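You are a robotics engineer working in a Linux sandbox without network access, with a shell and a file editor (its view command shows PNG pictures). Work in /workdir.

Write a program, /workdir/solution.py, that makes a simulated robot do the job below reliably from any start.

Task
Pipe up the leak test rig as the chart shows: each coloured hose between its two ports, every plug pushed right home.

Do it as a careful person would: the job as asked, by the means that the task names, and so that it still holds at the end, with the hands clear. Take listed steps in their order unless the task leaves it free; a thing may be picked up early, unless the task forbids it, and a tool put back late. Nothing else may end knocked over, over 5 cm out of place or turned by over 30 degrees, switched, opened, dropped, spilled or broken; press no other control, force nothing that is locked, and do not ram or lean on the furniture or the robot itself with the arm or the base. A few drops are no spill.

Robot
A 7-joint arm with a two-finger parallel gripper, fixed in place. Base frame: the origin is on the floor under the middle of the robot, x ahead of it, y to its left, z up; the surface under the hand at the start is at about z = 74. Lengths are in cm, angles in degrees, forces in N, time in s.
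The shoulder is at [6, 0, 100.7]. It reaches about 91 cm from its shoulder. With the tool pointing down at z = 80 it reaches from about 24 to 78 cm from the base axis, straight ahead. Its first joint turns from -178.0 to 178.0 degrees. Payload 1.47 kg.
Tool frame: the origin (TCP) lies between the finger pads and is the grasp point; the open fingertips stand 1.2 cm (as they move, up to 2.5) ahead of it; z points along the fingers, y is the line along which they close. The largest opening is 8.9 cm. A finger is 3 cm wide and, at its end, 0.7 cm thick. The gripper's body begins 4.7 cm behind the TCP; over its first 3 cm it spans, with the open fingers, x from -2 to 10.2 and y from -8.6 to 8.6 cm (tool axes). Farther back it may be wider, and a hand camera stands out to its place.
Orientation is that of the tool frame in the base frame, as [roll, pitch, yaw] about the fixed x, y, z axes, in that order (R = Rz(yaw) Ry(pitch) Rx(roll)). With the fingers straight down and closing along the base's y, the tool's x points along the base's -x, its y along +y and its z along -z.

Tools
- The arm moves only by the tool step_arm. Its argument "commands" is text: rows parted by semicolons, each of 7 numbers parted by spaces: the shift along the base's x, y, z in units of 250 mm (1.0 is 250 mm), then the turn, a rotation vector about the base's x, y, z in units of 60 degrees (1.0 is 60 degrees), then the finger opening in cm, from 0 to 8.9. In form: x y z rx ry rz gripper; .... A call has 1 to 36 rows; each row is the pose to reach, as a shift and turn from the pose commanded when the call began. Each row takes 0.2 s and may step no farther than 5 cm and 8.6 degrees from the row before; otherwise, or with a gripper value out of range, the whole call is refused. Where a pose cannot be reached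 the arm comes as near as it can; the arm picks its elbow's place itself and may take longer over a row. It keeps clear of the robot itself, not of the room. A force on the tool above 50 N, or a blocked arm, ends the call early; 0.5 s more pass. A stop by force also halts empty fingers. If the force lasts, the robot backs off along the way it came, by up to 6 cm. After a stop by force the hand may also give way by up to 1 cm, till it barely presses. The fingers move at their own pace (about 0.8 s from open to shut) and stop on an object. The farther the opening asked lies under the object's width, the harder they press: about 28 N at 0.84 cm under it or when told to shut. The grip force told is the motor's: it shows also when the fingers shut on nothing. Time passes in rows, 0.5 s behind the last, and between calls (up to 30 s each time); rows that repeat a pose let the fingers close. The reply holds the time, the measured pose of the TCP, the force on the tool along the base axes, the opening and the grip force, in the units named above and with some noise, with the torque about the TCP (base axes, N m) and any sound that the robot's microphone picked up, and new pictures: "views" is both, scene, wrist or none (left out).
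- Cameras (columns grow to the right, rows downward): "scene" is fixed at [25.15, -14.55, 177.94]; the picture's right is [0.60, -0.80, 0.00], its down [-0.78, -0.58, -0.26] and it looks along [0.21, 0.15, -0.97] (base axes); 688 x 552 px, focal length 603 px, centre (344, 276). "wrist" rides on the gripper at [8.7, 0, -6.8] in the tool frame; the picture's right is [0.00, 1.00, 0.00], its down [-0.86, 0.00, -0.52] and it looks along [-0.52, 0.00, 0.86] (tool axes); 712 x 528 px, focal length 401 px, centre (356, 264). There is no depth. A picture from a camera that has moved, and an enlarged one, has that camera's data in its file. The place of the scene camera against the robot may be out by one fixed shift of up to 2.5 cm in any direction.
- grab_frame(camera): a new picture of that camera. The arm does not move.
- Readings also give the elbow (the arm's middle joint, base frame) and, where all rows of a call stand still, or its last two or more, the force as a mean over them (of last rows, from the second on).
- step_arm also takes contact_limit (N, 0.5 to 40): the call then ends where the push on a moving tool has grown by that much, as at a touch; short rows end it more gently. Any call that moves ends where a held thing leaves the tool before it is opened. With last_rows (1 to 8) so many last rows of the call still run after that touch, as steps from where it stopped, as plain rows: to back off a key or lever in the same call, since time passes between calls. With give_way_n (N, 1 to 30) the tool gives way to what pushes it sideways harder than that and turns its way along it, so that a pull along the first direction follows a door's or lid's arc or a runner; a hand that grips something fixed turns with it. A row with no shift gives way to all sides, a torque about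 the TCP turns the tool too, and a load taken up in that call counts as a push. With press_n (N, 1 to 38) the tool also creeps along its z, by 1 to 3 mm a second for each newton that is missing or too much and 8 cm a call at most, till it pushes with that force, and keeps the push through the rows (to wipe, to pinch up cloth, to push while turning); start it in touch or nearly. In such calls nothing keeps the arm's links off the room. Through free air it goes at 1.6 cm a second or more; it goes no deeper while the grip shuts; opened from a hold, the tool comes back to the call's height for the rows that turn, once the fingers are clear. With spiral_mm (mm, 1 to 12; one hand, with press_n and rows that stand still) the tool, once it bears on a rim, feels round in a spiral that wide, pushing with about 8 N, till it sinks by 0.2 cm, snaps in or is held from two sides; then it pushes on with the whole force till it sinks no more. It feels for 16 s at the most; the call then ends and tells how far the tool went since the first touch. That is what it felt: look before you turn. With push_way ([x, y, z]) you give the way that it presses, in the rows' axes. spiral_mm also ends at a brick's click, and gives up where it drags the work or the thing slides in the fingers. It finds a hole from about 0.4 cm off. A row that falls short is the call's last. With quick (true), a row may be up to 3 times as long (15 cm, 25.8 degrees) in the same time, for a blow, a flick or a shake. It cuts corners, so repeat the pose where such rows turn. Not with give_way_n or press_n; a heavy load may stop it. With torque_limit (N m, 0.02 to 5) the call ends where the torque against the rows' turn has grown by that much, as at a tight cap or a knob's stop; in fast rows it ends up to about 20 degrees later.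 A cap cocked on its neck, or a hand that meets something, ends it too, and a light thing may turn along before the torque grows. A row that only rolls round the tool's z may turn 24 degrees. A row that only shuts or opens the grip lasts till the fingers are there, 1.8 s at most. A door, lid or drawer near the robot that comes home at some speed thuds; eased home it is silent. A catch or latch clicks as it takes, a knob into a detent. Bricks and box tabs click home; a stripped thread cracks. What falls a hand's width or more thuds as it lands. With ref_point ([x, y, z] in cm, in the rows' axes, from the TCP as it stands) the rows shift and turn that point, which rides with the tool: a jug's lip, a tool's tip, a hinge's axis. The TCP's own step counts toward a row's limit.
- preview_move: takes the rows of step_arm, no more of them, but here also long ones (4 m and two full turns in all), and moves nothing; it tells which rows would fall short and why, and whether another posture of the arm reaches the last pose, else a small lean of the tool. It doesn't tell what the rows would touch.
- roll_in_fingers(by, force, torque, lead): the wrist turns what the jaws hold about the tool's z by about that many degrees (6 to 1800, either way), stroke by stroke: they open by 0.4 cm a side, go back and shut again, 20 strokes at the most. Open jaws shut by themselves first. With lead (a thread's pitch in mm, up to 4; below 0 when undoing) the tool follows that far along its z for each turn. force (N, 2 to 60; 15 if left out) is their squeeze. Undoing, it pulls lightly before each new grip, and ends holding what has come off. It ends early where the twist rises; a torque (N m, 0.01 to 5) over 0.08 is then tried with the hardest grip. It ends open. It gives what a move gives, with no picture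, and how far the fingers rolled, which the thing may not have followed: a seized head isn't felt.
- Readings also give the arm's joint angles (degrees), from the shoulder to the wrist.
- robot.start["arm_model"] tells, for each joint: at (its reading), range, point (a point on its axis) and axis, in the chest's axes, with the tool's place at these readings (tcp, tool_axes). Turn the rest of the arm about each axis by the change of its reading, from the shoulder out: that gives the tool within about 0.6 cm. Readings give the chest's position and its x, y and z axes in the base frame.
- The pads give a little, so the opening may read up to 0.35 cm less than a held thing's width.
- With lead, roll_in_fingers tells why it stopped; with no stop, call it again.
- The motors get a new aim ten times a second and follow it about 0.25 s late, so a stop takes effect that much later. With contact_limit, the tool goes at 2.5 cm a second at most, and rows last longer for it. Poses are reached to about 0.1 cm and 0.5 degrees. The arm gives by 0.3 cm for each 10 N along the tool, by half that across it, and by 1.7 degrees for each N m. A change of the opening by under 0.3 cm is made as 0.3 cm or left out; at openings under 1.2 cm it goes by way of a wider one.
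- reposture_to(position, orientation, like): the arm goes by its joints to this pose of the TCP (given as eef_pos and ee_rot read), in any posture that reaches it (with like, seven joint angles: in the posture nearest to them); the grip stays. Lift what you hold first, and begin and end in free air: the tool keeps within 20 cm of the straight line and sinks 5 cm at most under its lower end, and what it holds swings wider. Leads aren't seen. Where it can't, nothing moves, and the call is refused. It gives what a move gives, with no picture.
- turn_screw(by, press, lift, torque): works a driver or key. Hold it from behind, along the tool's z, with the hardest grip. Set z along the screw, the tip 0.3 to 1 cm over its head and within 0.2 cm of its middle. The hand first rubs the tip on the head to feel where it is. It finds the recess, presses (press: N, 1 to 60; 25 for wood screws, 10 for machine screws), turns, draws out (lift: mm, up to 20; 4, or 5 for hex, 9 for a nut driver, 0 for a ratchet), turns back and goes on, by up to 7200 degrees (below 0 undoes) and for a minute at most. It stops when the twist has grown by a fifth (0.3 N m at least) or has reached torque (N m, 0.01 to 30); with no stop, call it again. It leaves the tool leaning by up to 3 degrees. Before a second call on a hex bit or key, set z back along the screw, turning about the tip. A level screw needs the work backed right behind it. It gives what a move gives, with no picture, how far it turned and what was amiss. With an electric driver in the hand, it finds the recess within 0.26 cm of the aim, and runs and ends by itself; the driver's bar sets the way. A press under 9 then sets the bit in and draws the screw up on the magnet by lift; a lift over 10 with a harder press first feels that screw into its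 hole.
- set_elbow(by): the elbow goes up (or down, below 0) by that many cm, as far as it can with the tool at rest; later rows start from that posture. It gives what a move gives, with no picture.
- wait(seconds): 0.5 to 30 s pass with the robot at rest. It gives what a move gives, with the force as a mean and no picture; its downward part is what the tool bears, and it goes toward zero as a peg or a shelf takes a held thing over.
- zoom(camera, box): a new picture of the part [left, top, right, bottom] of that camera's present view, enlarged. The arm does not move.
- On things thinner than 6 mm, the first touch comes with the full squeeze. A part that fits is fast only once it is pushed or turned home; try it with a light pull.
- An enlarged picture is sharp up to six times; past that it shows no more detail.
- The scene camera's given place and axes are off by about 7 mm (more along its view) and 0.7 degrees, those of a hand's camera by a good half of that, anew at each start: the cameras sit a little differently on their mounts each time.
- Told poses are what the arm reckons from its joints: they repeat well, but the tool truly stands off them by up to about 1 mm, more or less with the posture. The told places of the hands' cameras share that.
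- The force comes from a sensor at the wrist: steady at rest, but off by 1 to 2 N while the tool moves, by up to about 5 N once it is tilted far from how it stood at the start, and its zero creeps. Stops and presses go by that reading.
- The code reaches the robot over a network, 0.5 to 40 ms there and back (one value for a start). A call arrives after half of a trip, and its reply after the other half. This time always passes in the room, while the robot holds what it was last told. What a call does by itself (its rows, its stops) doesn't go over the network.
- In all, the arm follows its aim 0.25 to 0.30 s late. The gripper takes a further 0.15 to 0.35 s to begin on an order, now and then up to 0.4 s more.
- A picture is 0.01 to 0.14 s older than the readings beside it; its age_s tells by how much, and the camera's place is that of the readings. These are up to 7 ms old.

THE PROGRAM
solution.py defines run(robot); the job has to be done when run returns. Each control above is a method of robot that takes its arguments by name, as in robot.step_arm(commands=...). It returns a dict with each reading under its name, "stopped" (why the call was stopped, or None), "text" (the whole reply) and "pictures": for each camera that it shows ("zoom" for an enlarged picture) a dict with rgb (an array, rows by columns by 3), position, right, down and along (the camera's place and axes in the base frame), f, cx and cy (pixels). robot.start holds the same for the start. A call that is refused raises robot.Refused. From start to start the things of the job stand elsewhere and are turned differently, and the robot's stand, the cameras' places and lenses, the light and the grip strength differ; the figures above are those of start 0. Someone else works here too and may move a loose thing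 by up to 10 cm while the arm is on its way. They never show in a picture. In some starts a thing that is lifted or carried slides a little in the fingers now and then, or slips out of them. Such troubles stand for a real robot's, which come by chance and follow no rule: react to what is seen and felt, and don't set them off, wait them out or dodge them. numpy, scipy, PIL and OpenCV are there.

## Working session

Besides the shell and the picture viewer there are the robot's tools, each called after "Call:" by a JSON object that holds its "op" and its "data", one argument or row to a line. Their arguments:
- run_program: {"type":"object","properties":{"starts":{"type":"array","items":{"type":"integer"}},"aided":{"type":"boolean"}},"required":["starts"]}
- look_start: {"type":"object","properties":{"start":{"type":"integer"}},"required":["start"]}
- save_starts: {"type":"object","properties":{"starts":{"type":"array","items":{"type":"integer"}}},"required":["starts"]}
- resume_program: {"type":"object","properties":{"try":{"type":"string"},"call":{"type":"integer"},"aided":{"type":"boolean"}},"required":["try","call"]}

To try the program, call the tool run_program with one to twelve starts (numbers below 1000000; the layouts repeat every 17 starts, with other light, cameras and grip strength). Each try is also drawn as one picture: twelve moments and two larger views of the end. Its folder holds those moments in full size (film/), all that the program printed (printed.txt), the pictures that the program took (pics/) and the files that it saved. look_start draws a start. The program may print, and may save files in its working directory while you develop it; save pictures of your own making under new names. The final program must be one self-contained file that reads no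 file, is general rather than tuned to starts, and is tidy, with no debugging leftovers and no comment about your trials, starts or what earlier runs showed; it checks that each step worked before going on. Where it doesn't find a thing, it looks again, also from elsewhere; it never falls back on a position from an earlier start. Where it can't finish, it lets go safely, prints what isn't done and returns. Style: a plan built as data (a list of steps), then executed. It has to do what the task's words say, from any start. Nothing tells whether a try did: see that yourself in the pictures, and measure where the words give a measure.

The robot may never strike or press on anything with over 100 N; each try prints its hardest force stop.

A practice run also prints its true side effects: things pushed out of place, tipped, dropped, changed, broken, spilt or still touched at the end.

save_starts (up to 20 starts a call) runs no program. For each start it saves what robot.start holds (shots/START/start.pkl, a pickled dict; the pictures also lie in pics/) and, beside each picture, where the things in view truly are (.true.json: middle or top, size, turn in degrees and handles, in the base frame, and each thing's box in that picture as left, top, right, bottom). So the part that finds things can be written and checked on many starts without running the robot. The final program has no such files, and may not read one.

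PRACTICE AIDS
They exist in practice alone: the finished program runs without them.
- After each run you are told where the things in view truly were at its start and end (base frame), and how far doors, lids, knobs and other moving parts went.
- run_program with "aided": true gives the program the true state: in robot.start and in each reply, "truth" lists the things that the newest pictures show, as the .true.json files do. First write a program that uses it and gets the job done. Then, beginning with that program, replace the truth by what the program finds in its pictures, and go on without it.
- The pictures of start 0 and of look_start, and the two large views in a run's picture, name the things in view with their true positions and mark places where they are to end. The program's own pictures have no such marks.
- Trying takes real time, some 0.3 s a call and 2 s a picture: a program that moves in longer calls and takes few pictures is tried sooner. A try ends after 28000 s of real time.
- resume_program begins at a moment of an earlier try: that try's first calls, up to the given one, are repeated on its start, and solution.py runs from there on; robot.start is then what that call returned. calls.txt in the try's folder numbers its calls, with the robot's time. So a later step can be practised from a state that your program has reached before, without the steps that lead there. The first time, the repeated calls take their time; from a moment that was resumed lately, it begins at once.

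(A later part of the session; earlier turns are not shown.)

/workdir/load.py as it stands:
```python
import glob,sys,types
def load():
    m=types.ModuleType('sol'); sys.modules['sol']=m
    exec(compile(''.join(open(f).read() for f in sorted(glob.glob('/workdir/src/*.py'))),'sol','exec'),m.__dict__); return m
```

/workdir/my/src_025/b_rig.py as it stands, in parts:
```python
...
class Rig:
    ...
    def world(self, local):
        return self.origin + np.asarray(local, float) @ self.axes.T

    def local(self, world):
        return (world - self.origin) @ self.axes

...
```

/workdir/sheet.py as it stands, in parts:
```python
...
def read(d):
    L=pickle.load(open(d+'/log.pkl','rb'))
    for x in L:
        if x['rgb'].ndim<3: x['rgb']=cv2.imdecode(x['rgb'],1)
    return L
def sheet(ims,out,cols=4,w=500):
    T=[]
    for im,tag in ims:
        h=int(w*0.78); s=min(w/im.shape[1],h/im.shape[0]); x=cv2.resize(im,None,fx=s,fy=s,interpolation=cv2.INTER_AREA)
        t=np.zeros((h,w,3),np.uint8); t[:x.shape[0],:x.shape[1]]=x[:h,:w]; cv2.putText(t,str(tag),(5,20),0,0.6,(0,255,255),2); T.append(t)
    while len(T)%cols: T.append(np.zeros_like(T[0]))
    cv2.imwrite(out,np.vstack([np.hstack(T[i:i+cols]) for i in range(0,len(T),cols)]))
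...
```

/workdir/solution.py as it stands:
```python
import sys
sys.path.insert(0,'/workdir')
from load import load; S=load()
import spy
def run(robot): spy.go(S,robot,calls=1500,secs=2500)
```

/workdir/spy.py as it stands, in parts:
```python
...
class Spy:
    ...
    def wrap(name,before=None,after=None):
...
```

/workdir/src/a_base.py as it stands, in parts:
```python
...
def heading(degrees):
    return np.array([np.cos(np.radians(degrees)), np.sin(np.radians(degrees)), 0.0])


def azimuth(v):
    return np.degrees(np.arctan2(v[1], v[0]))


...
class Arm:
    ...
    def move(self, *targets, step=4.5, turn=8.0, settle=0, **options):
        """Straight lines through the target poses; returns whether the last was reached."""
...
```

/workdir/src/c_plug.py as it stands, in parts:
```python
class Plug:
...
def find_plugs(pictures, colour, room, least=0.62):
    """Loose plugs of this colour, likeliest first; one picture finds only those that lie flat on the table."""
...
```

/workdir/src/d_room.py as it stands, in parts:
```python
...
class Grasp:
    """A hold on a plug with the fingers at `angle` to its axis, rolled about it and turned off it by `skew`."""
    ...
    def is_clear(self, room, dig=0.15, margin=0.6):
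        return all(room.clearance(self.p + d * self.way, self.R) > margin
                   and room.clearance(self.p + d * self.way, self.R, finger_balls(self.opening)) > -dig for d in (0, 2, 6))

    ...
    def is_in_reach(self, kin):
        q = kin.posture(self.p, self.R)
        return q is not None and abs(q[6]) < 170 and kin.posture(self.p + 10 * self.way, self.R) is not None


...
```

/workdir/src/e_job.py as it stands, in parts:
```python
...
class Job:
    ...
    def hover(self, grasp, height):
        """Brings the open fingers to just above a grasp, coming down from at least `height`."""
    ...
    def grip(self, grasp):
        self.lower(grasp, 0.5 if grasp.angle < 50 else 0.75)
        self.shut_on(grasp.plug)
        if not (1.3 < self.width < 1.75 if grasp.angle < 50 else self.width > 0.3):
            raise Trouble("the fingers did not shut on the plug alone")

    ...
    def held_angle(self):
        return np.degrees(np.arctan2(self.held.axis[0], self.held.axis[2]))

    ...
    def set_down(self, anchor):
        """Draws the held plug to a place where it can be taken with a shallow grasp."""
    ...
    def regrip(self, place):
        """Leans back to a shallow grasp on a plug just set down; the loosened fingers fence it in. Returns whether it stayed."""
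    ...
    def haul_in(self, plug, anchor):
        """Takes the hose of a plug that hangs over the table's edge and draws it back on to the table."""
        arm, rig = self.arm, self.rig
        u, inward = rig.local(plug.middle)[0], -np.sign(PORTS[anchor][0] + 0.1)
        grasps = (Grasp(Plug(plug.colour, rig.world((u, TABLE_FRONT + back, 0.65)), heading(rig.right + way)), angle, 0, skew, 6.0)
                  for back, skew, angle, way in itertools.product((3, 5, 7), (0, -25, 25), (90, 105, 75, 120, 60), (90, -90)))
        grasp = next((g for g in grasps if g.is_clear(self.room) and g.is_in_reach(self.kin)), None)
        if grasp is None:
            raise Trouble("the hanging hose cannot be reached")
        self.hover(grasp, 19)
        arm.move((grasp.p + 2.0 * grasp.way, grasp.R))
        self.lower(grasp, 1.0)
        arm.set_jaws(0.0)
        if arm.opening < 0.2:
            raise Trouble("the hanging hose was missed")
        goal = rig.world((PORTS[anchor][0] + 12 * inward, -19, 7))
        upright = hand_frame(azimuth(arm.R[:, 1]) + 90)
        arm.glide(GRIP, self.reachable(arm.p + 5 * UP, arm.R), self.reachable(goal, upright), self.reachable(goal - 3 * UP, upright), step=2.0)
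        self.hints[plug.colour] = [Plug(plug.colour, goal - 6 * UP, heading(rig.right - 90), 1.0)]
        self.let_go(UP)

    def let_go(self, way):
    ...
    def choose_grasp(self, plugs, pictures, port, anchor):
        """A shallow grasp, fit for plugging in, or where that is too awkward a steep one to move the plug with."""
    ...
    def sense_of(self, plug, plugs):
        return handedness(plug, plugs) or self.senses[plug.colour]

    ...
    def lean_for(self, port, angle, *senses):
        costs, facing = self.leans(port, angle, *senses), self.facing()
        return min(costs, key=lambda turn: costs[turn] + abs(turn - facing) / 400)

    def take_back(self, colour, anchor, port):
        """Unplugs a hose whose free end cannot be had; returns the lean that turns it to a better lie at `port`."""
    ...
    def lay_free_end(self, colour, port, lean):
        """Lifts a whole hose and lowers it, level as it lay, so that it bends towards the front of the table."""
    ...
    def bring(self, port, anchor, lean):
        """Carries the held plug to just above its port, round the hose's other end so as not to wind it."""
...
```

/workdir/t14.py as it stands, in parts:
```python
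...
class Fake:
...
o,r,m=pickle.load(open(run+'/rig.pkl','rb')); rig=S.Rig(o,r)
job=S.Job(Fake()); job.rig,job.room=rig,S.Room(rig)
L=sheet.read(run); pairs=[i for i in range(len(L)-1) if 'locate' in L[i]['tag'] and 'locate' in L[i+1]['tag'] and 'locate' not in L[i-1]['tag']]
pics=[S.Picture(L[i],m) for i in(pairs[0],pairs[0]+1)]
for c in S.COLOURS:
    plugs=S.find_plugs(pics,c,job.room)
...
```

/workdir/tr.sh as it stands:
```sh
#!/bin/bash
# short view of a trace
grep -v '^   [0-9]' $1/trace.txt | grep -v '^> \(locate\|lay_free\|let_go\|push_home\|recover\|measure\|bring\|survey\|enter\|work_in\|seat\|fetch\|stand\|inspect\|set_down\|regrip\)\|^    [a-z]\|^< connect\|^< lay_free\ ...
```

```bash
cd /workdir; python - <<'E'
s=open('t14.py').read()
s=s[:s.index("for c in S.COLOURS:")]
s=s.replace("job=S.Job(Fake())","S.Job.measure_hold=lambda *a:True; S.Job.catches_hose=lambda *a:False\njob=S.Job(Fake())")
open('fake.py','w').write(s)
open('t14.py','w').write('''exec(open('fake.py').read())
def take(g): job.hover(g,9); job.arm.move((g.p+2*g.way,g.R)); job.grip(g); job.arm.move((job.arm.p+8*g.way,job.arm.R))
for c in S.COLOURS:
    plugs=S.find_plugs(pics,c,job.room)
    if not plugs: continue
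    port=[f for k,f,b in S.CHART if k==c][0]; back=[b for k,f,b in S.CHART if k==c][0]
    t=time.time(); g=job.choose_grasp(plugs,pics,port,None); print(c,g.angle,g.roll,g.skew,g.opening,round(g.cost,1),round(time.time()-t,1))
    job.senses[c]=job.sense_of(g.plug,plugs); take(g)
    if g.angle>50: print(' regrip',job.regrip(job.set_down(None)),job.held_angle())
    lean=job.lean_for(port,job.held_angle(),job.senses[c]); job.lay_free_end(c,port,lean); job.bring(port,None,lean); print(' lean',lean)
    job.room.filled={port}; job.let_go(S.UP); lean=job.take_back(c,port,port); print(' back',lean); job.lay_free_end(c,port,lean); job.bring(port,None,lean)
    job.room.filled={port}; job.let_go(S.UP)
    p=S.Plug(c,rig.world((S.PORTS[port][0]+5,-20,.75)),S.heading(rig.right+60),1.0); take(S.Grasp(p,90))
    t=time.time(); pl=job.set_down(port); print(' put',rig.local(pl.middle).round(1),S.wrap(S.azimuth(pl.axis)-r).round(),job.regrip(pl),round(time.time()-t,1))
    lean=job.lean_for(back,32,1,-1); job.bring(back,port,lean); print(' lean',lean); job.let_go(S.UP); job.room.filled=set()
''')
E
time python t14.py runs/024_start12; python t14.py runs/026_start0
```

```text
blue 36 0 0 3.0 3.6 0.4
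 lean 180
 back 180
 put [ -0.  -26.    0.8] -45.0 True 0.2
 lean 0
green 42 0 12 3.0 7.3 2.0
 lean 200
 back 180
 put [ 27.  -23.    0.8] -30.0 True 0.2
 lean 0
blue 30 0 0 3.0 3.2 0.4
 lean 180
 back 180
   unreachable [-10.  -20.3  12.6] 32.1 [-31. -40.  44. 153.  30.  62.  20.] -30 -1.0
   unreachable [-10.  -20.3   8.6] 31.0 [-31. -40.  44. 153.  30.  62.  20.] -30 -1.0
   unreachable [-10.  -20.3   8.6] 31.0 [-31. -40.  44. 153.  30.  62.  20.] -30 -1.0
   unreachable [-10.  -20.3   4.6] 30.4 [-31. -40.  44. 153.  30.  62.  20.] -30 -1.0
   unreachable [-10.  -20.3   4.1] 30.3 [-31. -40.  44. 153.  30.  62.  20.] -30 -1.0
   unreachable [-10.  -20.3   3.6] 30.3 [-31. -40.  44. 153.  30.  62.  20.] -30 -1.0
   unreachable [-10.  -20.3   3.1] 30.3 [-31. -40.  44. 153.  30.  62.  20.] -30 -1.0
   unreachable [-10.  -20.3   2.6] 30.3 [-31. -40.  44. 153.  30.  62.  20.] -30 -1.0
   unreachable [-10.  -20.3   2.6] 30.3 [-31. -40.  44. 153.  30.  62.  20.] -30 -1.0
   unreachable [-10.  -20.3   2.6] 30.3 [-31. -40.  44. 153.  30.  62.  20.] -30 -1.0
   unreachable [-10.  -20.3   6.6] 30.6 [-31. -40.  44. 153.  30.  62.  20.] -30 -1.0
   unreachable [-10.  -20.3  10.6] 31.5 [-31. -40.  44. 153.  30.  62.  20.] -30 -1.0
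   unreachable [-10.5 -18.   10.6] 33.0 [-31. -40.  44. 153.  30.  62.  20.] 154 -1.0
   unreachable [ -7.7 -16.9  10.1] 34.1 [  3. -13.  11. 153.   4.  40.  43.] -39 -1.0
   unreachable [ -5.4 -17.2   9.7] 33.4 [  3. -13.  11. 153.   4.  40.  43.] -46 -1.0
   unreachable [ -3.  -17.5   9.3] 32.8 [  3. -13.  11. 153.   4.  40.  43.] -52 -1.0
   unreachable [ -0.7 -17.8   8.9] 32.5 [  3. -13.  11. 153.   4.  40.  43.] -59 -1.0
   unreachable [  1.7 -18.1   8.5] 32.3 [  3. -13.  11. 153.   4.  40.  43.] -66 -1.0
   unreachable [  4.  -18.5   8.1] 32.2 [  3. -13.  11. 153.   4.  40.  43.] -72 -1.0
   unreachable [  6.3 -18.8   7.7] 32.3 [  3. -13.  11. 153.   4.  40.  43.] -79 -1.0
   unreachable [  8.6 -19.1   7.4] 32.6 [  3. -13.  11. 153.   4.  40.  43.] -86 -1.0
   unreachable [ 10.9 -19.5   7. ] 33.1 [  3. -13.  11. 153.   4.  40.  43.] 268 -1.0
   unreachable [ 13.2 -19.8   6.6] 33.7 [  3. -13.  11. 153.   4.  40.  43.] 261 -1.0
   unreachable [ 15.5 -20.1   6.2] 34.5 [  3. -13.  11. 153.   4.  40.  43.] 254 -1.0
 put [ 24.  -23.    0.8] -30.0 True 1.8
 lean 0
yellow 90 -10 0 3.0 3.5 0.6
 regrip True 36.00004842423425
 lean 0
 back 180
   unreachable [ -3.9 -20.3  16.6] 32.7 [  4. -35.  -0. 151.   0.  63.  34.] -30 -1.0
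   unreachable [ -3.9 -20.3  12.6] 31.2 [  4. -35.  -0. 151.   0.  63.  34.] -30 -1.0
   unreachable [ -3.9 -20.3   8.6] 30.0 [  4. -35.  -0. 151.   0.  63.  34.] -30 -1.0
   unreachable [ -3.9 -20.3   8.6] 30.0 [  4. -35.  -0. 151.   0.  63.  34.] -30 -1.0
   unreachable [ -3.9 -20.3   4.6] 29.4 [  4. -35.  -0. 151.   0.  63.  34.] -30 -1.0
   unreachable [ -3.9 -20.3   4.1] 29.4 [  4. -35.  -0. 151.   0.  63.  34.] -30 -1.0
   unreachable [ -3.9 -20.3   3.6] 29.3 [  4. -35.  -0. 151.   0.  63.  34.] -30 -1.0
   unreachable [ -3.9 -20.3   3.1] 29.3 [  4. -35.  -0. 151.   0.  63.  34.] -30 -1.0
   unreachable [ -3.9 -20.3   2.6] 29.3 [  4. -35.  -0. 151.   0.  63.  34.] -30 -1.0
   unreachable [ -3.9 -20.3   2.6] 29.3 [  4. -35.  -0. 151.   0.  63.  34.] -30 -1.0
   unreachable [ -3.9 -20.3   2.6] 29.3 [  4. -35.  -0. 151.   0.  63.  34.] -30 -1.0
   unreachable [ -3.9 -20.3   6.6] 29.7 [  4. -35.  -0. 151.   0.  63.  34.] -30 -1.0
   unreachable [ -3.9 -20.3  10.6] 30.5 [  4. -35.  -0. 151.   0.  63.  34.] -30 -1.0
   unreachable [ -4.1 -17.9  10.6] 32.9 [  4. -35.  -0. 151.   0.  63.  34.] -30 -1.0
 put [ 33.  -20.    0.8] -15.0 True 1.3
 lean 0
green 75 0 0 2.3 4.0 1.3
 regrip True 35.99971265684872
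 lean 180
 back 180
 put [ 33.  -26.    0.8] -45.0 True 0.2
 lean 0
real	0m6.452s
user	0m6.309s
sys	0m0.254s
```

```bash
cd /workdir; cat > t30.py <<'E'
exec(open('fake.py').read().split("L=sheet.read")[0])
print(rig.origin.round(1),round(rig.right), 'shoulder',rig.local(job.kin.shoulder).round(1))
for u in range(-24,25,6):
    out=[]
    for back in (3,5,7,9):
        ok=[(angle,way,skew) for skew,angle,way in S.itertools.product((0,-25,25),(90,105,75,120,60,45,135),(90,-90))
            for g in [S.Grasp(S.Plug('red',rig.world((u,S.TABLE_FRONT+back,.65)),S.heading(rig.right+way)),angle,0,skew,6.0)] if g.is_clear(job.room) and g.is_in_reach(job.kin)]
        out.append((back,len(ok),ok[:1]))
    print(u,out)
E
python t30.py runs/026_start0; python t30.py runs/026_start6
```

```text
[55.5 -2.1 74. ] -90 shoulder [ -2.1 -49.5  26.7]
-24 [(3, 11, [(105, 90, 0)]), (5, 13, [(105, 90, 0)]), (7, 11, [(105, 90, 0)]), (9, 12, [(105, 90, 0)])]
-18 [(3, 7, [(120, 90, 0)]), (5, 8, [(120, 90, 0)]), (7, 8, [(105, 90, 0)]), (9, 8, [(105, 90, 0)])]
-12 [(3, 4, [(120, 90, 0)]), (5, 5, [(120, 90, 0)]), (7, 2, [(60, -90, -25)]), (9, 4, [(105, 90, 0)])]
-6 [(3, 2, [(120, 90, 0)]), (5, 3, [(120, 90, -25)]), (7, 1, [(60, -90, -25)]), (9, 1, [(60, -90, -25)])]
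0 [(3, 3, [(120, 90, 0)]), (5, 3, [(120, 90, -25)]), (7, 1, [(60, -90, 25)]), (9, 1, [(60, -90, 25)])]
6 [(3, 4, [(120, 90, 0)]), (5, 5, [(120, 90, 0)]), (7, 2, [(60, -90, 25)]), (9, 4, [(105, 90, 0)])]
12 [(3, 6, [(120, 90, 0)]), (5, 5, [(60, -90, 0)]), (7, 6, [(105, 90, 0)]), (9, 7, [(105, 90, 0)])]
18 [(3, 10, [(75, -90, 0)]), (5, 9, [(105, 90, 0)]), (7, 10, [(105, 90, 0)]), (9, 8, [(105, 90, 0)])]
24 [(3, 17, [(105, 90, 0)]), (5, 19, [(105, 90, 0)]), (7, 24, [(90, 90, 0)]), (9, 24, [(90, 90, 0)])]
[50.4 -7.3 74. ] -90 shoulder [ -7.2 -44.4  26.7]
-24 [(3, 4, [(60, -90, 0)]), (5, 5, [(120, 90, 0)]), (7, 6, [(120, 90, 0)]), (9, 6, [(120, 90, 0)])]
-18 [(3, 1, [(45, -90, -25)]), (5, 2, [(45, -90, -25)]), (7, 2, [(45, -90, -25)]), (9, 2, [(60, -90, -25)])]
-12 [(3, 0, []), (5, 0, []), (7, 0, []), (9, 1, [(60, -90, -25)])]
-6 [(3, 0, []), (5, 0, []), (7, 0, []), (9, 0, [])]
0 [(3, 0, []), (5, 1, [(45, -90, 25)]), (7, 1, [(45, -90, 25)]), (9, 1, [(60, -90, 25)])]
6 [(3, 2, [(120, 90, -25)]), (5, 4, [(120, 90, 0)]), (7, 2, [(60, -90, 0)]), (9, 3, [(60, -90, 0)])]
12 [(3, 5, [(120, 90, 0)]), (5, 4, [(60, -90, 0)]), (7, 4, [(60, -90, 0)]), (9, 4, [(75, -90, 0)])]
18 [(3, 13, [(120, 90, 0)]), (5, 14, [(105, 90, 0)]), (7, 13, [(105, 90, 0)]), (9, 12, [(105, 90, 0)])]
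24 [(3, 24, [(90, -90, 0)]), (5, 27, [(90, 90, 0)]), (7, 28, [(90, 90, 0)]), (9, 30, [(90, 90, 0)])]
```

```bash
cd /workdir; sed -i 's/(90, 105, 75, 120, 60), (90, -90)))/(90, 105, 75, 120, 60, 45), (90, -90)))/' src/e_job.py; grep -n '120, 60, 45' src/e_job.py; for d in runs/02[456]_*; do echo $d $(tail -n 2 $d/printed.txt | tr '\n' ' ' | cut -c1-200); done; cat solution.py | tail -2
```

```text
363:                  for back, skew, angle, way in itertools.product((3, 5, 7), (0, -25, 25), (90, 105, 75, 120, 60, 45), (90, -90)))
runs/024_start12 All five hoses are piped up. filled 10 {} clock 726.5 calls 575 real 1004
runs/024_start22 All five hoses are piped up. filled 10 {} clock 777.0 calls 611 real 1121
runs/024_start7 All five hoses are piped up. filled 10 {} clock 950.5 calls 786 real 1264
runs/024_start9 All five hoses are piped up. filled 10 {} clock 835.8 calls 664 real 1156
runs/025_start0 WATCHDOG filled 8 {} clock 1673.9 calls 1336 real 2500
runs/025_start10 All five hoses are piped up. filled 10 {} clock 754.5 calls 629 real 1247
runs/025_start15 All five hoses are piped up. filled 10 {} clock 1026.1 calls 839 real 1605
runs/025_start16 All five hoses are piped up. filled 10 {} clock 878.5 calls 741 real 1500
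runs/025_start3 All five hoses are piped up. filled 10 {} clock 734.4 calls 598 real 1225
runs/025_start4 All five hoses are piped up. filled 10 {} clock 1000.2 calls 856 real 1508
runs/025_start6 WATCHDOG filled 4 {} clock 1534.1 calls 1375 real 2502
runs/025_start8 WATCHDOG filled 9 {} clock 1716.3 calls 1319 real 2502
runs/026_start0 WATCHDOG filled 7 {} clock 1550.3 calls 1176 real 2502
runs/026_start15 All five hoses are piped up. filled 10 {} clock 1529.5 calls 1263 real 2450
runs/026_start6 WATCHDOG filled 10 {} clock 1700.8 calls 1255 real 2501
runs/026_start8 WATCHDOG filled 8 {} clock 1504.5 calls 1186 real 2500
import spy
def run(robot): spy.go(S,robot,calls=1500,secs=2500)
```

Call:
{"op": "run_program", "data": {
  "starts": [0,6,8,1],
  "aided": true
}}

```text
start 0: the program ran to its end; ended at 714 s after 544 calls; force stops 0; side effects: none; picture: runs/027_start0/film.png
truly, at the start (base frame, cm): blue air hose middle [39.6, 20.5, 74.5]; blue hose plug middle [30.5, 18.1, 74.7], turned -86.0 degrees; blue hose plug middle [30.8, 13.9, 74.7], turned -86.0 degrees; red air hose middle [41.1, -21.4, 74.3]; red hose plug middle [30.4, -19.5, 74.7], turned -64.0 degrees; red hose plug middle [32.2, -23.2, 74.7], turned -64.0 degrees; yellow air hose middle [44.0, 37.6, 74.3]; yellow hose plug middle [34.8, 43.2, 74.7], turned -110.0 degrees; yellow hose plug middle [33.4, 39.2, 74.7], turned -110.0 degrees; green air hose middle [51.8, 21.7, 74.3]; green hose plug middle [41.1, 22.8, 74.8], turned -85.0 degrees; green hose plug middle [41.5, 18.6, 74.8], turned -85.0 degrees; white air hose middle [43.6, -37.8, 74.3]; white hose plug middle [34.4, -32.3, 74.7], turned -109.0 degrees; white hose plug middle [33.0, -36.3, 74.7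], turned -109.0 degrees
truly, at the end (base frame, cm): blue air hose middle [55.0, 14.2, 84.4]; blue hose plug middle [46.7, 12.6, 79.2], turned -179.0 degrees; blue hose plug middle [55.5, 7.8, 79.6], turned -160.0 degrees; red air hose middle [49.6, 6.5, 82.9]; red hose plug middle [45.7, -0.4, 79.2], turned -161.0 degrees; red hose plug middle [55.5, 2.8, 79.6], turned -26.0 degrees; yellow air hose middle [52.5, 3.5, 88.5]; yellow hose plug middle [45.7, 6.6, 79.2], turned -179.0 degrees; yellow hose plug middle [55.5, -2.2, 79.6], turned -166.0 degrees; green air hose middle [54.7, -14.7, 84.9]; green hose plug middle [45.7, -17.2, 79.2], turned -158.0 degrees; green hose plug middle [55.5, -7.2, 79.6], turned 149.0 degrees; white air hose middle [47.5, -8.3, 85.7]; white hose plug middle [45.7, -12.7, 79.2], turned -158.0 degrees; white hose plug middle [55.5, -12.2, 79.6], turned 50.0 degrees
connect red A: the fingers did not shut on the plug alone
connect yellow SHUT: the plug slipped out
All five hoses are piped up.
filled 10 {} clock 714.4 calls 541 real 1020

start 6: the program ran to its end; ended at 1248 s after 1003 calls; force stops 1, the hardest at 55 N; side effects: yellow hose a is still touched; picture: runs/027_start6/film.png
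truly, at the start (base frame, cm): blue air hose middle [40.9, 14.4, 74.3]; blue hose plug middle [30.2, 15.9, 74.7], turned -87.0 degrees; blue hose plug middle [30.4, 11.7, 74.7], turned -87.0 degrees; red air hose middle [39.0, -30.6, 74.3]; red hose plug middle [28.9, -26.9, 74.7], turned -98.0 degrees; red hose plug middle [28.2, -31.1, 74.7], turned -98.0 degrees; yellow air hose middle [37.8, 22.4, 74.3]; yellow hose plug middle [27.3, 25.0, 74.7], turned -92.0 degrees; yellow hose plug middle [27.2, 20.8, 74.7], turned -92.0 degrees; green air hose middle [50.3, 27.3, 74.3]; green hose plug middle [39.9, 30.2, 74.7], turned -95.0 degrees; green hose plug middle [39.6, 26.0, 74.7], turned -95.0 degrees; white air hose middle [47.1, -39.5, 74.3]; white hose plug middle [37.3, -43.9, 74.7], turned -54.0 degrees; white hose plug middle [39.8, -47.3, 74.7], turned -54.0 degrees; hose chart middle [70.9, -5.8, 87.3], turned -80.0 degrees
truly, at the end (base frame, cm): blue air hose middle [45.2, 3.9, 89.5]; blue hose plug middle [50.5, 2.8, 79.6], turned 155.0 degrees; blue hose plug middle [41.7, 7.6, 79.2], turned 17.0 degrees; red air hose middle [45.0, -1.1, 87.8]; red hose plug middle [50.5, -2.2, 79.6], turned 48.0 degrees; red hose plug middle [40.7, -5.4, 79.2], turned -2.0 degrees; yellow air hose middle [28.2, 1.6, 82.0]; yellow hose plug middle [17.0, 2.8, 69.6], turned 10.0 degrees; yellow hose plug middle [40.7, 1.6, 79.2], turned -1.0 degrees; green air hose middle [46.0, -14.9, 86.1]; green hose plug middle [50.5, -12.2, 79.6], turned -79.0 degrees; green hose plug middle [40.7, -22.2, 79.2], turned 14.0 degrees; white air hose middle [44.8, -18.3, 89.1]; white hose plug middle [40.7, -17.7, 79.2], turned 169.0 degrees; white hose plug middle [50.5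, -17.2, 79.6], turned 65.0 degrees
connect blue IN: no loose blue plug was found
connect yellow B: the hanging hose cannot be reached
connect yellow B: the hanging hose cannot be reached
connect yellow B: the hanging hose cannot be reached
connect yellow B: another hose is between the fingers
connect yellow B: another hose is between the fingers
connect yellow B: another hose is between the fingers
connect yellow B: the hanging hose cannot be reached
connect yellow B: the hanging hose cannot be reached
connect yellow B: the hanging hose cannot be reached
connect yellow B: another hose is between the fingers
connect yellow B: another hose is between the fingers
connect yellow B: another hose is between the fingers
connect yellow B: the hanging hose cannot be reached
connect yellow B: the hanging hose cannot be reached
connect yellow B: the hanging hose cannot be reached
connect yellow B: another hose is between the fingers
connect green C: the plug is no longer where it was seen
connect white D: the plug slipped out
Not done: connect yellow B
filled 9 {} clock 1247.8 calls 967 real 2149

start 8: the program ran to its end; ended at 1506 s after 1224 calls; force stops 0; side effects: none; picture: runs/027_start8/film.png
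truly, at the start (base frame, cm): blue air hose middle [29.8, 65.6, 75.2]; blue hose plug middle [26.0, 60.4, 74.7], turned -40.0 degrees; blue hose plug middle [29.2, 57.6, 74.7], turned -41.0 degrees; red air hose middle [68.2, 30.3, 75.0]; red hose plug middle [60.1, 24.5, 74.9], turned 116.0 degrees; red hose plug middle [61.2, 22.2, 74.7], turned 144.0 degrees; yellow air hose middle [22.5, 72.5, 74.5]; yellow hose plug middle [11.7, 69.8, 74.8], turned -65.0 degrees; yellow hose plug middle [14.5, 65.5, 75.2], turned -63.0 degrees; green air hose middle [18.0, 68.2, 74.5]; green hose plug middle [14.0, 58.7, 74.7], turned -11.0 degrees; green hose plug middle [17.2, 57.3, 74.7], turned -12.0 degrees; white air hose middle [66.7, 23.0, 74.9]; white hose plug middle [66.1, 12.5, 74.8], turned 8.0 degrees; white hose plug middle [69.5, 12.7, 74.8], turned 4.0 degrees; hose chart middle [50.5, 65.2, 87.3], turned -41.0 degrees
truly, at the end (base frame, cm): blue air hose middle [28.3, 50.2, 78.4]; blue hose plug middle [31.2, 49.0, 79.2], turned 30.0 degrees; blue hose plug middle [23.6, 56.9, 74.8], turned 64.0 degrees; red air hose middle [38.0, 46.0, 84.3]; red hose plug middle [44.3, 48.3, 79.6], turned -173.0 degrees; red hose plug middle [39.7, 39.1, 79.2], turned 24.0 degrees; yellow air hose middle [42.1, 49.2, 85.2]; yellow hose plug middle [34.7, 44.1, 79.2], turned -132.0 degrees; yellow hose plug middle [47.9, 44.8, 79.6], turned -96.0 degrees; green air hose middle [55.3, 37.0, 82.5]; green hose plug middle [51.4, 41.2, 79.6], turned -12.0 degrees; green hose plug middle [51.6, 27.2, 79.2], turned 38.0 degrees; white air hose middle [54.8, 31.0, 85.7]; white hose plug middle [48.4, 30.4, 79.2], turned -113.0 degrees; white hose plug middle [54.9,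 37.7, 79.6], turned 90.0 degrees
connect blue IN: no loose blue plug was found
connect blue IN: no loose blue plug was found
connect blue IN: no loose blue plug was found
connect blue IN: something is under the fingers
connect blue IN: the plug cannot be reached
connect blue IN: the plug cannot be reached
connect blue IN: something is under the fingers
connect blue IN: the fingers did not shut on the plug alone
connect blue IN: the plug does not lie fit for a grasp
connect blue IN: something is under the fingers
connect blue IN: something is under the fingers
connect blue IN: the plug does not lie fit for a grasp
connect blue IN: the plug does not lie fit for a grasp
Not done: connect blue IN
filled 9 {} clock 1506.0 calls 1206 real 2299

start 1: the program ran to its end; ended at 1149 s after 880 calls; force stops 0; side effects: none; picture: runs/027_start1/film.png
truly, at the start (base frame, cm): blue air hose middle [40.4, 7.5, 74.3]; blue hose plug middle [30.3, 9.1, 74.7], turned -98.0 degrees; blue hose plug middle [29.7, 5.0, 74.7], turned -98.0 degrees; red air hose middle [40.6, -31.1, 74.3]; red hose plug middle [31.3, -26.9, 74.7], turned -64.0 degrees; red hose plug middle [33.1, -30.6, 74.7], turned -64.0 degrees; yellow air hose middle [53.9, 28.6, 74.3]; yellow hose plug middle [44.0, 32.9, 74.7], turned -102.0 degrees; yellow hose plug middle [43.1, 28.8, 74.7], turned -102.0 degrees; green air hose middle [47.9, 15.2, 74.3]; green hose plug middle [39.1, 21.4, 74.7], turned -114.0 degrees; green hose plug middle [37.4, 17.6, 74.7], turned -114.0 degrees; white air hose middle [48.0, -47.2, 74.3]; white hose plug middle [38.0, -43.3, 74.7], turned -100.0 degrees; white hose plug middle [37.3, -47.4, 74.7], turned -100.0 degrees
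truly, at the end (base frame, cm): blue air hose middle [52.8, 3.1, 87.7]; blue hose plug middle [55.5, -2.2, 79.6], turned -67.0 degrees; blue hose plug middle [46.7, 2.6, 79.2], turned 10.0 degrees; red air hose middle [54.7, -9.3, 80.9]; red hose plug middle [45.8, -10.4, 79.2], turned -146.0 degrees; red hose plug middle [55.5, -7.2, 79.6], turned 5.0 degrees; yellow air hose middle [52.6, -4.9, 85.3]; yellow hose plug middle [55.5, -12.2, 79.6], turned -45.0 degrees; yellow hose plug middle [45.7, -3.4, 79.2], turned -164.0 degrees; green air hose middle [48.8, -18.5, 82.1]; green hose plug middle [55.5, -17.2, 79.6], turned -68.0 degrees; green hose plug middle [45.7, -27.2, 79.2], turned -1.0 degrees; white air hose middle [49.5, -17.4, 85.7]; white hose plug middle [45.7, -22.7, 79.2], turned 132.0 degrees; white hose plug middle [55.5, -22.2, 79.6], turned 12.0 degrees
connect yellow B: the plug does not lie fit for a grasp
connect yellow B: the plug slipped out
connect yellow B: another hose is between the fingers
connect white D: the plug is no longer where it was seen
connect white D: the plug is no longer where it was seen
connect white D: the plug is no longer where it was seen
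connect white D: another hose is between the fingers
All five hoses are piped up.
filled 10 {} clock 1148.6 calls 880 real 1648
```

```bash
cd /workdir; cp -r src my/src_027; ./tr.sh runs/027_start6 1500
```

```text
< survey [50.38 -7.27 73.96] -90.0 order ['blue', 'red', 'yellow', 'green', 'white'] mount[-0.21 0.21 0.41][-0.06 0.31 0.42]
AIR:; blue [-23.1 -20.4 0.8] az-87 dip-1 s1.00 | blue [-18.9 -20.2 0.8] az-87 dip-1 s1.00; pick a36 r10 k0 op2.3 cost4.3; f0.0/1.00; f0.0/1.00; [-0.57 -0.01 2.89] ang37.5 y-0.008 s0.64 err[0.01 -0.08 -0.02] T1; enter 1.44S n25; seat 1.52 w0.92 F15 n6
IN:; ! locate no loose blue plug was found; ! fetch no loose blue plug was found
IN:; blue [-15.7 -34.0 -4.3] az-91 dip60 s0.68; > haul_in AIR ; < haul_in ; blue [-3.5 -32.6 0.9] az-86 dip7 s1.00; pick a30 r-20 k0 op2.3 cost2.4; f0.0/1.00; f0.0/1.00; [-0.73 0.00 2.73] ang32.4 y0.003 s0.63 err[-0.03 -0.11 0.01] T3; enter 1.43S n10; seat 1.56 w0.88 F16 n7
OPEN:; red [23.9 -22.4 0.8] az-99 dip-0 s1.00 | red [19.7 -21.8 0.8] az-98 dip-0 s1.00; pick a30 r0 k0 cost3.4; f0.0/1.00; f0.0/1.00; [-0.45 0.01 2.66] ang36.9 y0.006 s0.68 err[0.06 -0.08 -0.01] T7; enter 1.47S n27; seat 1.58 w0.88 F22 n7
A:; red [-8.2 -14.8 2.1] az-55 dip54 s0.80; pick a30 r60 k6 cost6.0; f0.0/1.00; f0.1/1.00; [-0.63 0.02 2.80] ang33.1 y0.028 s0.70 err[0.05 -0.03 -0.02] T4; enter 1.46S n10; seat 1.53 w0.92 F18 n7
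SHUT:; yellow [-32.2 -23.3 0.8] az-92 dip0 s1.00 | yellow [-28.0 -23.4 0.8] az-92 dip0 s1.00; pick a30 r0 k0 cost5.9; f0.0/1.00; f0.0/1.00; [-0.45 0.00 2.58] ang33.8 y0.003 s0.62 err[-0.04 -0.11 0.05] T5; enter 1.21 n14; seat 1.44 w0.88 F22 n7
B:; yellow [-9.8 -33.5 -3.9] az-99 dip67 s1.03; > haul_in SHUT ; ! haul_in the hanging hose cannot be reached; ! fetch the hanging hose cannot be reached
B:; yellow [-9.6 -33.4 -4.0] az-85 dip67 s0.79; > haul_in SHUT ; ! haul_in the hanging hose cannot be reached; ! fetch the hanging hose cannot be reached
B:; yellow [-9.7 -33.0 -3.3] az-81 dip71 s0.97; > haul_in SHUT ; ! haul_in the hanging hose cannot be reached; ! fetch the hanging hose cannot be reached
B:; > unplug yellow SHUT 0 ; ! unplug another hose is between the fingers
B:; > unplug yellow SHUT 0 ; ! unplug another hose is between the fingers
B:; > unplug yellow SHUT 0 ; ! unplug another hose is between the fingers
B:; yellow [-10.0 -33.3 -4.1] az-105 dip67 s0.89; > haul_in SHUT ; ! haul_in the hanging hose cannot be reached; ! fetch the hanging hose cannot be reached
B:; yellow [-9.7 -33.4 -4.1] az-87 dip67 s0.77; > haul_in SHUT ; ! haul_in the hanging hose cannot be reached; ! fetch the hanging hose cannot be reached
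B:; yellow [-9.8 -33.0 -3.3] az-146 dip72 s0.88; > haul_in SHUT ; ! haul_in the hanging hose cannot be reached; ! fetch the hanging hose cannot be reached
B:; > unplug yellow SHUT 0 ; ! unplug another hose is between the fingers
B:; > unplug yellow SHUT 0 ; ! unplug another hose is between the fingers
B:; > unplug yellow SHUT 0 ; ! unplug another hose is between the fingers
B:; yellow [-9.9 -33.4 -4.1] az-106 dip68 s0.90; > haul_in SHUT ; ! haul_in the hanging hose cannot be reached; ! fetch the hanging hose cannot be reached
B:; yellow [-9.7 -33.4 -4.2] az-84 dip67 s0.77; > haul_in SHUT ; ! haul_in the hanging hose cannot be reached; ! fetch the hanging hose cannot be reached
B:; yellow [-10.4 -33.3 -3.6] az-106 dip64 s0.79; > haul_in SHUT ; ! haul_in the hanging hose cannot be reached; ! fetch the hanging hose cannot be reached
B:; > unplug yellow SHUT 0 ; ! unplug another hose is between the fingers
SENSE:; green [-37.4 -10.7 0.8] az-94 dip-0 s1.00 | green [-33.2 -11.0 0.8] az-93 dip-0 s0.99; pick a75 r0 k0 cost3.4; f0.1/1.00; f0.0/0.97; < set_down [-39 -20 1] az-75; < regrip False w1.48; green [-38.7 -19.1 0.8] az-55 dip-0 s0.82; pick a36 r10 k0 op2.3 cost3.2; f0.0/0.76; f0.0/0.78; [0.99 -0.01 2.17] ang44.3 y-0.015 s0.65 err[-0.04 -0.17 -0.03] T9; [1.00 0.00 2.11] ang45.4 y0.003 s0.67 err[-0.03 -0.16 -0.04] T1; [1.01 0.00 2.09] ang45.4 y0.004 s0.65 err[-0.07 -0.13 -0.03] T0; enter 0.78 n102; seat 1.66 w0.92 F26 n10
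C:; green [12.0 -8.0 5.7] az124 dip22 s0.78; pick a30 r0 k0 cost8.4; f0.0/-0.03; ! pick the plug is no longer where it was seen; ! fetch the plug is no longer where it was seen
C:; green [14.0 -5.8 2.6] az92 dip46 s0.86; pick a36 r0 k0 cost1.2; f0.0/1.00; f0.0/1.00; [-0.00 -0.00 2.59] ang45.6 y-0.004 s0.67 err[-0.03 -0.03 0.02] T10; enter 1.40S n10; seat 1.55 w0.88 F19 n7
FILL:; white [40.1 -10.8 0.8] az-55 dip-0 s1.00 | white [36.7 -13.2 0.8] az-55 dip-1 s1.00; pick a42 r10 k0 op2.3 cost6.2; f0.0/1.00; f0.1/0.97; lean 160; [-0.29 0.01 2.89] ang43.3 y0.013 s0.65 err[-0.03 -0.05 0.06] T4; enter 1.02 n13; seat 1.57 w0.92 F23 n9
D:; white [7.0 -20.5 1.3] az-166 dip21 s0.87; pick a30 r-32 k0 cost1.7; f0.1/1.00; f0.0/0.93; ! pick the plug slipped out; ! fetch the plug slipped out
D:; white [7.3 -22.8 1.1] az-156 dip18 s1.00; pick a30 r20 k0 cost3.3; f0.0/1.00; f0.0/1.00; [-0.52 -0.02 2.73] ang32.8 y-0.025 s0.59 err[0.03 -0.12 0.04] T3; enter 1.47S n10; seat 1.52 w0.88 F18 n7; > check_ports ; 
```

```bash
cd /workdir; ./tr.sh runs/027_start8 1500
```

```text
< survey [47.93 44.79 73.91] -45.6 order ['yellow', 'green', 'white', 'red', 'blue'] mount[0.40 -0.22 0.21][0.27 -0.06 0.38]
SHUT:; yellow [-43.3 -8.2 0.8] az-110 dip3 s1.00 | yellow [-38.3 -9.3 1.3] az-108 dip1 s1.00; pick a75 r-10 k0 cost2.9; f0.1/1.00; f0.1/1.00; < set_down [-42 -14 1] az-150; [-0.19 -0.07 2.91] ang32.6 y-0.211 s0.73 err[-0.06 0.11 0.06] T87; < regrip True w1.55; lean 180; [-0.47 -0.03 2.94] ang30.8 y-0.054 s0.73 err[-0.01 0.02 -0.08] T4; enter 1.52S n11; seat 1.52 w0.93 F19 n7
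B:; yellow [-4.6 -18.4 2.3] az-141 dip87 s0.96; pick a30 r-120 k0 cost0.1; f0.0/1.00; f0.0/1.00; [-0.54 0.01 2.92] ang32.1 y0.013 s0.72 err[0.05 0.04 -0.04] T3; enter 1.53S n12; seat 1.53 w0.93 F20 n9
SENSE:; green [-31.9 -18.5 0.8] az-151 dip1 s0.94 | green [-33.4 -15.8 0.8] az-146 dip2 s0.93; pick a30 r0 k0 cost5.6; f0.1/0.93; f0.0/0.93; [-0.53 -0.01 2.67] ang33.5 y-0.009 s0.69 err[0.05 0.01 -0.01] T6; enter 0.96 n13; seat 1.48 w0.88 F20 n10
C:; green [20.5 -15.5 1.1] az6 dip13 s0.87; pick a42 r20 k0 cost3.2; f0.0/1.00; f0.1/1.00; lean -20; [-0.30 -0.01 3.23] ang33.2 y-0.009 s0.65 err[-0.10 0.26 -0.02] T4; [-0.08 0.01 3.05] ang49.9 y0.012 s0.74 err[0.02 0.09 -0.01] T18; enter 1.46S n42; seat 1.52 w0.93 F20 n9
FILL:; white [38.1 -7.1 0.8] az-42 dip-0 s1.00 | white [35.9 -9.6 0.8] az-38 dip1 s1.00; pick a36 r10 k0 cost3.7; f0.0/1.00; f0.1/1.00; lean 180; [-0.41 0.03 3.05] ang35.4 y0.020 s0.60 err[0.02 0.04 -0.01] T1; enter 1.46S n10; seat 1.43 w0.93 F18 n7
D:; white [10.0 -18.2 1.1] az-157 dip18 s0.94; pick a36 r-10 k0 cost2.4; f0.0/1.00; f0.0/1.00; [-0.33 -0.01 2.87] ang38.4 y-0.014 s0.56 err[0.04 -0.03 -0.02] T3; enter 1.45S n11; seat 1.52 w0.93 F20 n9
OPEN:; red [28.0 -11.6 0.8] az-136 dip-0 s1.00 | red [25.3 -8.8 0.8] az-135 dip0 s0.87; pick a75 r0 k0 cost3.9; f0.0/1.00; f0.0/1.00; < set_down [27 -14 1] az-180; [-0.20 0.05 2.95] ang35.5 y0.010 s0.69 err[-0.03 0.17 0.13] T90; < regrip True w1.48; lean -20; [-0.38 -0.00 2.91] ang37.2 y-0.003 s0.77 err[0.03 0.11 -0.08] T1; enter 1.45S n10; seat 1.39 w0.93 F20 n7
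A:; red [-0.8 -20.4 0.9] az-30 dip17 s0.92; pick a30 r10 k0 cost1.4; f0.0/1.00; f0.0/1.00; lean 180; [-0.33 0.02 2.68] ang31.5 y0.018 s0.66 err[0.02 0.05 -0.06] T2; enter 1.49S n11; seat 1.50 w0.93 F16 n8
AIR:; blue [-22.2 -4.4 0.8] az-84 dip-0 s0.99 | blue [-26.6 -4.9 0.8] az-85 dip-1 s0.99; pick a90 r0 k0 sh1.0 cost1.9; f0.0/1.00; f0.1/1.00; < set_down [-24 -23 1] az-90; [-0.29 -0.04 2.68] ang33.9 y-0.046 s0.70 err[-0.14 0.03 0.10] T90; < regrip True w1.52; lean 180; [-0.49 -0.03 2.76] ang37.6 y-0.031 s0.70 err[-0.02 0.13 -0.03] T4; enter 1.32 n13; seat 1.47 w0.93 F16 n8
IN:; ! locate no loose blue plug was found; ! fetch no loose blue plug was found
IN:; ! locate no loose blue plug was found; ! fetch no loose blue plug was found
IN:; ! locate no loose blue plug was found; ! fetch no loose blue plug was found
IN:; > unplug blue AIR -20 ; ! unplug something is under the fingers
IN:; > unplug blue AIR -80 ; lean 200; [-0.33 -0.00 2.83] ang32.1 y-0.037 s0.72 err[0.06 0.01 -0.07] T3; enter 1.52S n30; seat 1.46 w0.93 F21 n7
IN:; blue [-9.2 -6.3 1.4] az54 dip7 s0.75; ! fetch the plug cannot be reached
IN:; blue [-9.3 -6.5 1.3] az53 dip3 s0.80; ! fetch the plug cannot be reached
IN:; > unplug blue AIR -80 ; ! unplug something is under the fingers
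IN:; > unplug blue AIR -20 ; ! unplug the fingers did not shut on the plug alone
IN:; > unplug blue AIR 240 ; lean 200; [-0.41 -0.01 3.12] ang30.3 y-0.013 s0.77 err[0.06 0.03 -0.07] T2; enter 1.49S n29; seat 1.52 w0.93 F18 n7
IN:; blue [-8.4 -13.5 1.3] az-22 dip-3 s0.90; pick a120 r20 k0 sh1.0 cost4.8; f0.0/0.96; f0.0/0.89; < set_down [-3 -23 1] az-30; < regrip False w1.48; blue [-7.3 -16.4 0.8] az-21 dip4 s0.96; pick a75 r10 k0 sh1.0 cost3.6; f0.0/1.00; f0.0/1.00; < set_down [-3 -23 1] az-30; [-0.42 -0.00 2.95] ang35.9 y-0.000 s0.00 err[-1.29 -7.97 -0.14] T87; < regrip False w1.48; blue [-7.7 -16.5 0.8] az-24 dip3 s0.98; pick a75 r10 k0 sh1.0 cost3.3; f0.0/1.00; f0.0/1.00; < set_down [-3 -23 1] az-30; [-0.38 -0.00 2.96] ang36.1 y-0.000 s0.00 err[-1.25 -7.89 -0.14] T87; < regrip False w1.52; ! fetch the plug does not lie fit for a grasp
IN:; blue [-7.8 -16.6 0.8] az-26 dip3 s1.00; pick a75 r10 k0 sh1.0 cost1.4; f0.0/1.00; f0.0/1.00; < set_down [-3 -23 1] az-30; [-0.43 -0.00 2.93] ang36.0 y-0.000 s0.00 err[-2.91 -6.88 -0.14] T89; < regrip False w1.52; blue [-5.8 -16.2 0.8] az-14 dip0 s1.00; pick a75 r10 k-12 cost1.8; f0.0/1.00; f0.1/1.00; < set_down [-3 -23 1] az-30; [-0.38 -0.00 2.94] ang36.0 y-0.000 s0.00 err[-2.91 -6.78 -0.14] T89; < regrip False w1.48; blue [-5.7 -16.2 0.8] az-14 dip0 s1.00; pick a36 r10 k12 op2.3 cost9.7; f0.0/1.00; f0.0/1.00; ! pick something is under the fingers; ! fetch something is under the fingers
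IN:; > unplug blue AIR -20 ; ! unplug something is under the fingers
IN:; > unplug blue AIR -80 ; lean 200; [-0.39 0.00 3.09] ang29.5 y0.001 s0.80 err[0.07 -0.02 -0.10] T2; enter 1.51S n29; seat 1.47 w0.93 F22 n8
IN:; blue [-17.1 -17.2 1.0] az-100 dip9 s0.99; pick a75 r-10 k0 cost0.3; f0.0/1.00; f0.1/1.00; < set_down [-24 -26 1] az-105; [-0.39 0.00 2.96] ang35.8 y0.000 s0.00 err[-8.69 -6.17 -0.14] T90; < regrip False w1.52; blue [-22.3 -15.5 0.8] az-133 dip-2 s0.98; pick a75 r0 k0 cost2.6; f0.0/1.00; f0.0/1.00; < set_down [-24 -26 1] az-105; [-0.37 0.00 2.99] ang36.0 y0.000 s0.00 err[-9.09 -7.17 -0.14] T90; < regrip False w1.48; blue [-22.6 -14.5 0.8] az-142 dip-0 s0.98; pick a75 r10 k0 op2.3 cost2.0; f0.1/1.00; f0.0/1.00; < set_down [-33 -14 1] az-150; [-0.40 0.00 2.97] ang36.0 y-0.000 s0.00 err[-8.58 1.84 -0.14] T90; < regrip False w1.48; ! fetch the plug does not lie fit for a grasp
IN:; blue [-25.7 -9.2 0.8] az-161 dip-1 s1.00; pick a90 r0 k0 cost0.6; f0.2/1.00; f0.0/1.00; < set_down [-33 -14 1] az-150; [-0.39 0.00 2.95] ang35.8 y-0.000 s0.00 err[-7.49 2.58 -0.14] T90; < regrip False w1.48; blue [-25.9 -10.6 0.8] az-148 dip0 s1.00; pick a90 r0 k0 cost0.6; f0.2/1.00; f0.1/1.00; < set_down [-33 -14 1] az-150; [-0.38 -0.00 2.94] ang36.4 y0.000 s0.00 err[-7.47 2.68 -0.14] T90; < regrip False w1.48; blue [-25.9 -10.6 0.8] az-151 dip0 s1.00; pick a90 r0 k0 cost0.6; f0.2/1.00; f0.1/1.00; < set_down [-33 -14 1] az-150; [-0.42 -0.00 2.91] ang35.8 y0.000 s0.00 err[-8.76 1.69 -0.14] T90; < regrip False w1.48; ! fetch the plug does not lie fit for a grasp; > check_ports ; 
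```

```bash
cd /workdir; cat sheet.py; python - <<'E'
import sheet
for r in ('runs/027_start6','runs/027_start1'):
    L=sheet.read(r); print(r,[(i,l['tag'],l['cam']) for i,l in enumerate(L) if 'unplug' in l['tag']])
E
```

```text
import sys,pickle,cv2,numpy as np
def read(d):
    L=pickle.load(open(d+'/log.pkl','rb'))
    for x in L:
        if x['rgb'].ndim<3: x['rgb']=cv2.imdecode(x['rgb'],1)
    return L
def sheet(ims,out,cols=4,w=500):
    T=[]
    for im,tag in ims:
        h=int(w*0.78); s=min(w/im.shape[1],h/im.shape[0]); x=cv2.resize(im,None,fx=s,fy=s,interpolation=cv2.INTER_AREA)
        t=np.zeros((h,w,3),np.uint8); t[:x.shape[0],:x.shape[1]]=x[:h,:w]; cv2.putText(t,str(tag),(5,20),0,0.6,(0,255,255),2); T.append(t)
    while len(T)%cols: T.append(np.zeros_like(T[0]))
    cv2.imwrite(out,np.vstack([np.hstack(T[i:i+cols]) for i in range(0,len(T),cols)]))
if __name__=='__main__':
    L=read(sys.argv[1]); a=sys.argv[2] if len(sys.argv)>2 else 'all'
    idx=range(len(L)) if a=='all' else [i for i,x in enumerate(L) if x.get('cam')=='scene'] if a=='scene' else [i for i,x in enumerate(L) if a[1:] in x['tag']] if a[0]=='=' else eval(a)
    cols=int(sys.argv[3]) if len(sys.argv)>3 else 4; w=int(sys.argv[4]) if len(sys.argv)>4 else 450
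    sheet([(L[i]['rgb'][...,::-1].copy(),f"#{i} {L[i]['tag']}") for i in idx],'my/sheet.png',cols,w)
runs/027_start6 [(104, '437 unplug', 'wrist'), (105, '438 FAIL unplug', 'scene'), (106, '449 unplug', 'wrist'), (107, '450 FAIL unplug', 'scene'), (108, '461 unplug', 'wrist'), (109, '462 FAIL unplug', 'scene'), (124, '507 unplug', 'wrist'), (125, '508 FAIL unplug', 'scene'), (126, '519 unplug', 'wrist'), (127, '520 FAIL unplug', 'scene'), (128, '531 unplug', 'wrist'), (129, '532 FAIL unplug', 'scene'), (160, '619 unplug', 'wrist'), (161, '620 FAIL unplug', 'scene')]
runs/027_start1 [(76, '399 unplug', 'wrist'), (77, '400 FAIL unplug', 'scene'), (78, '411 unplug', 'wrist'), (167, '780 unplug', 'wrist'), (168, '781 FAIL unplug', 'scene'), (169, '793 unplug', 'wrist')]
```

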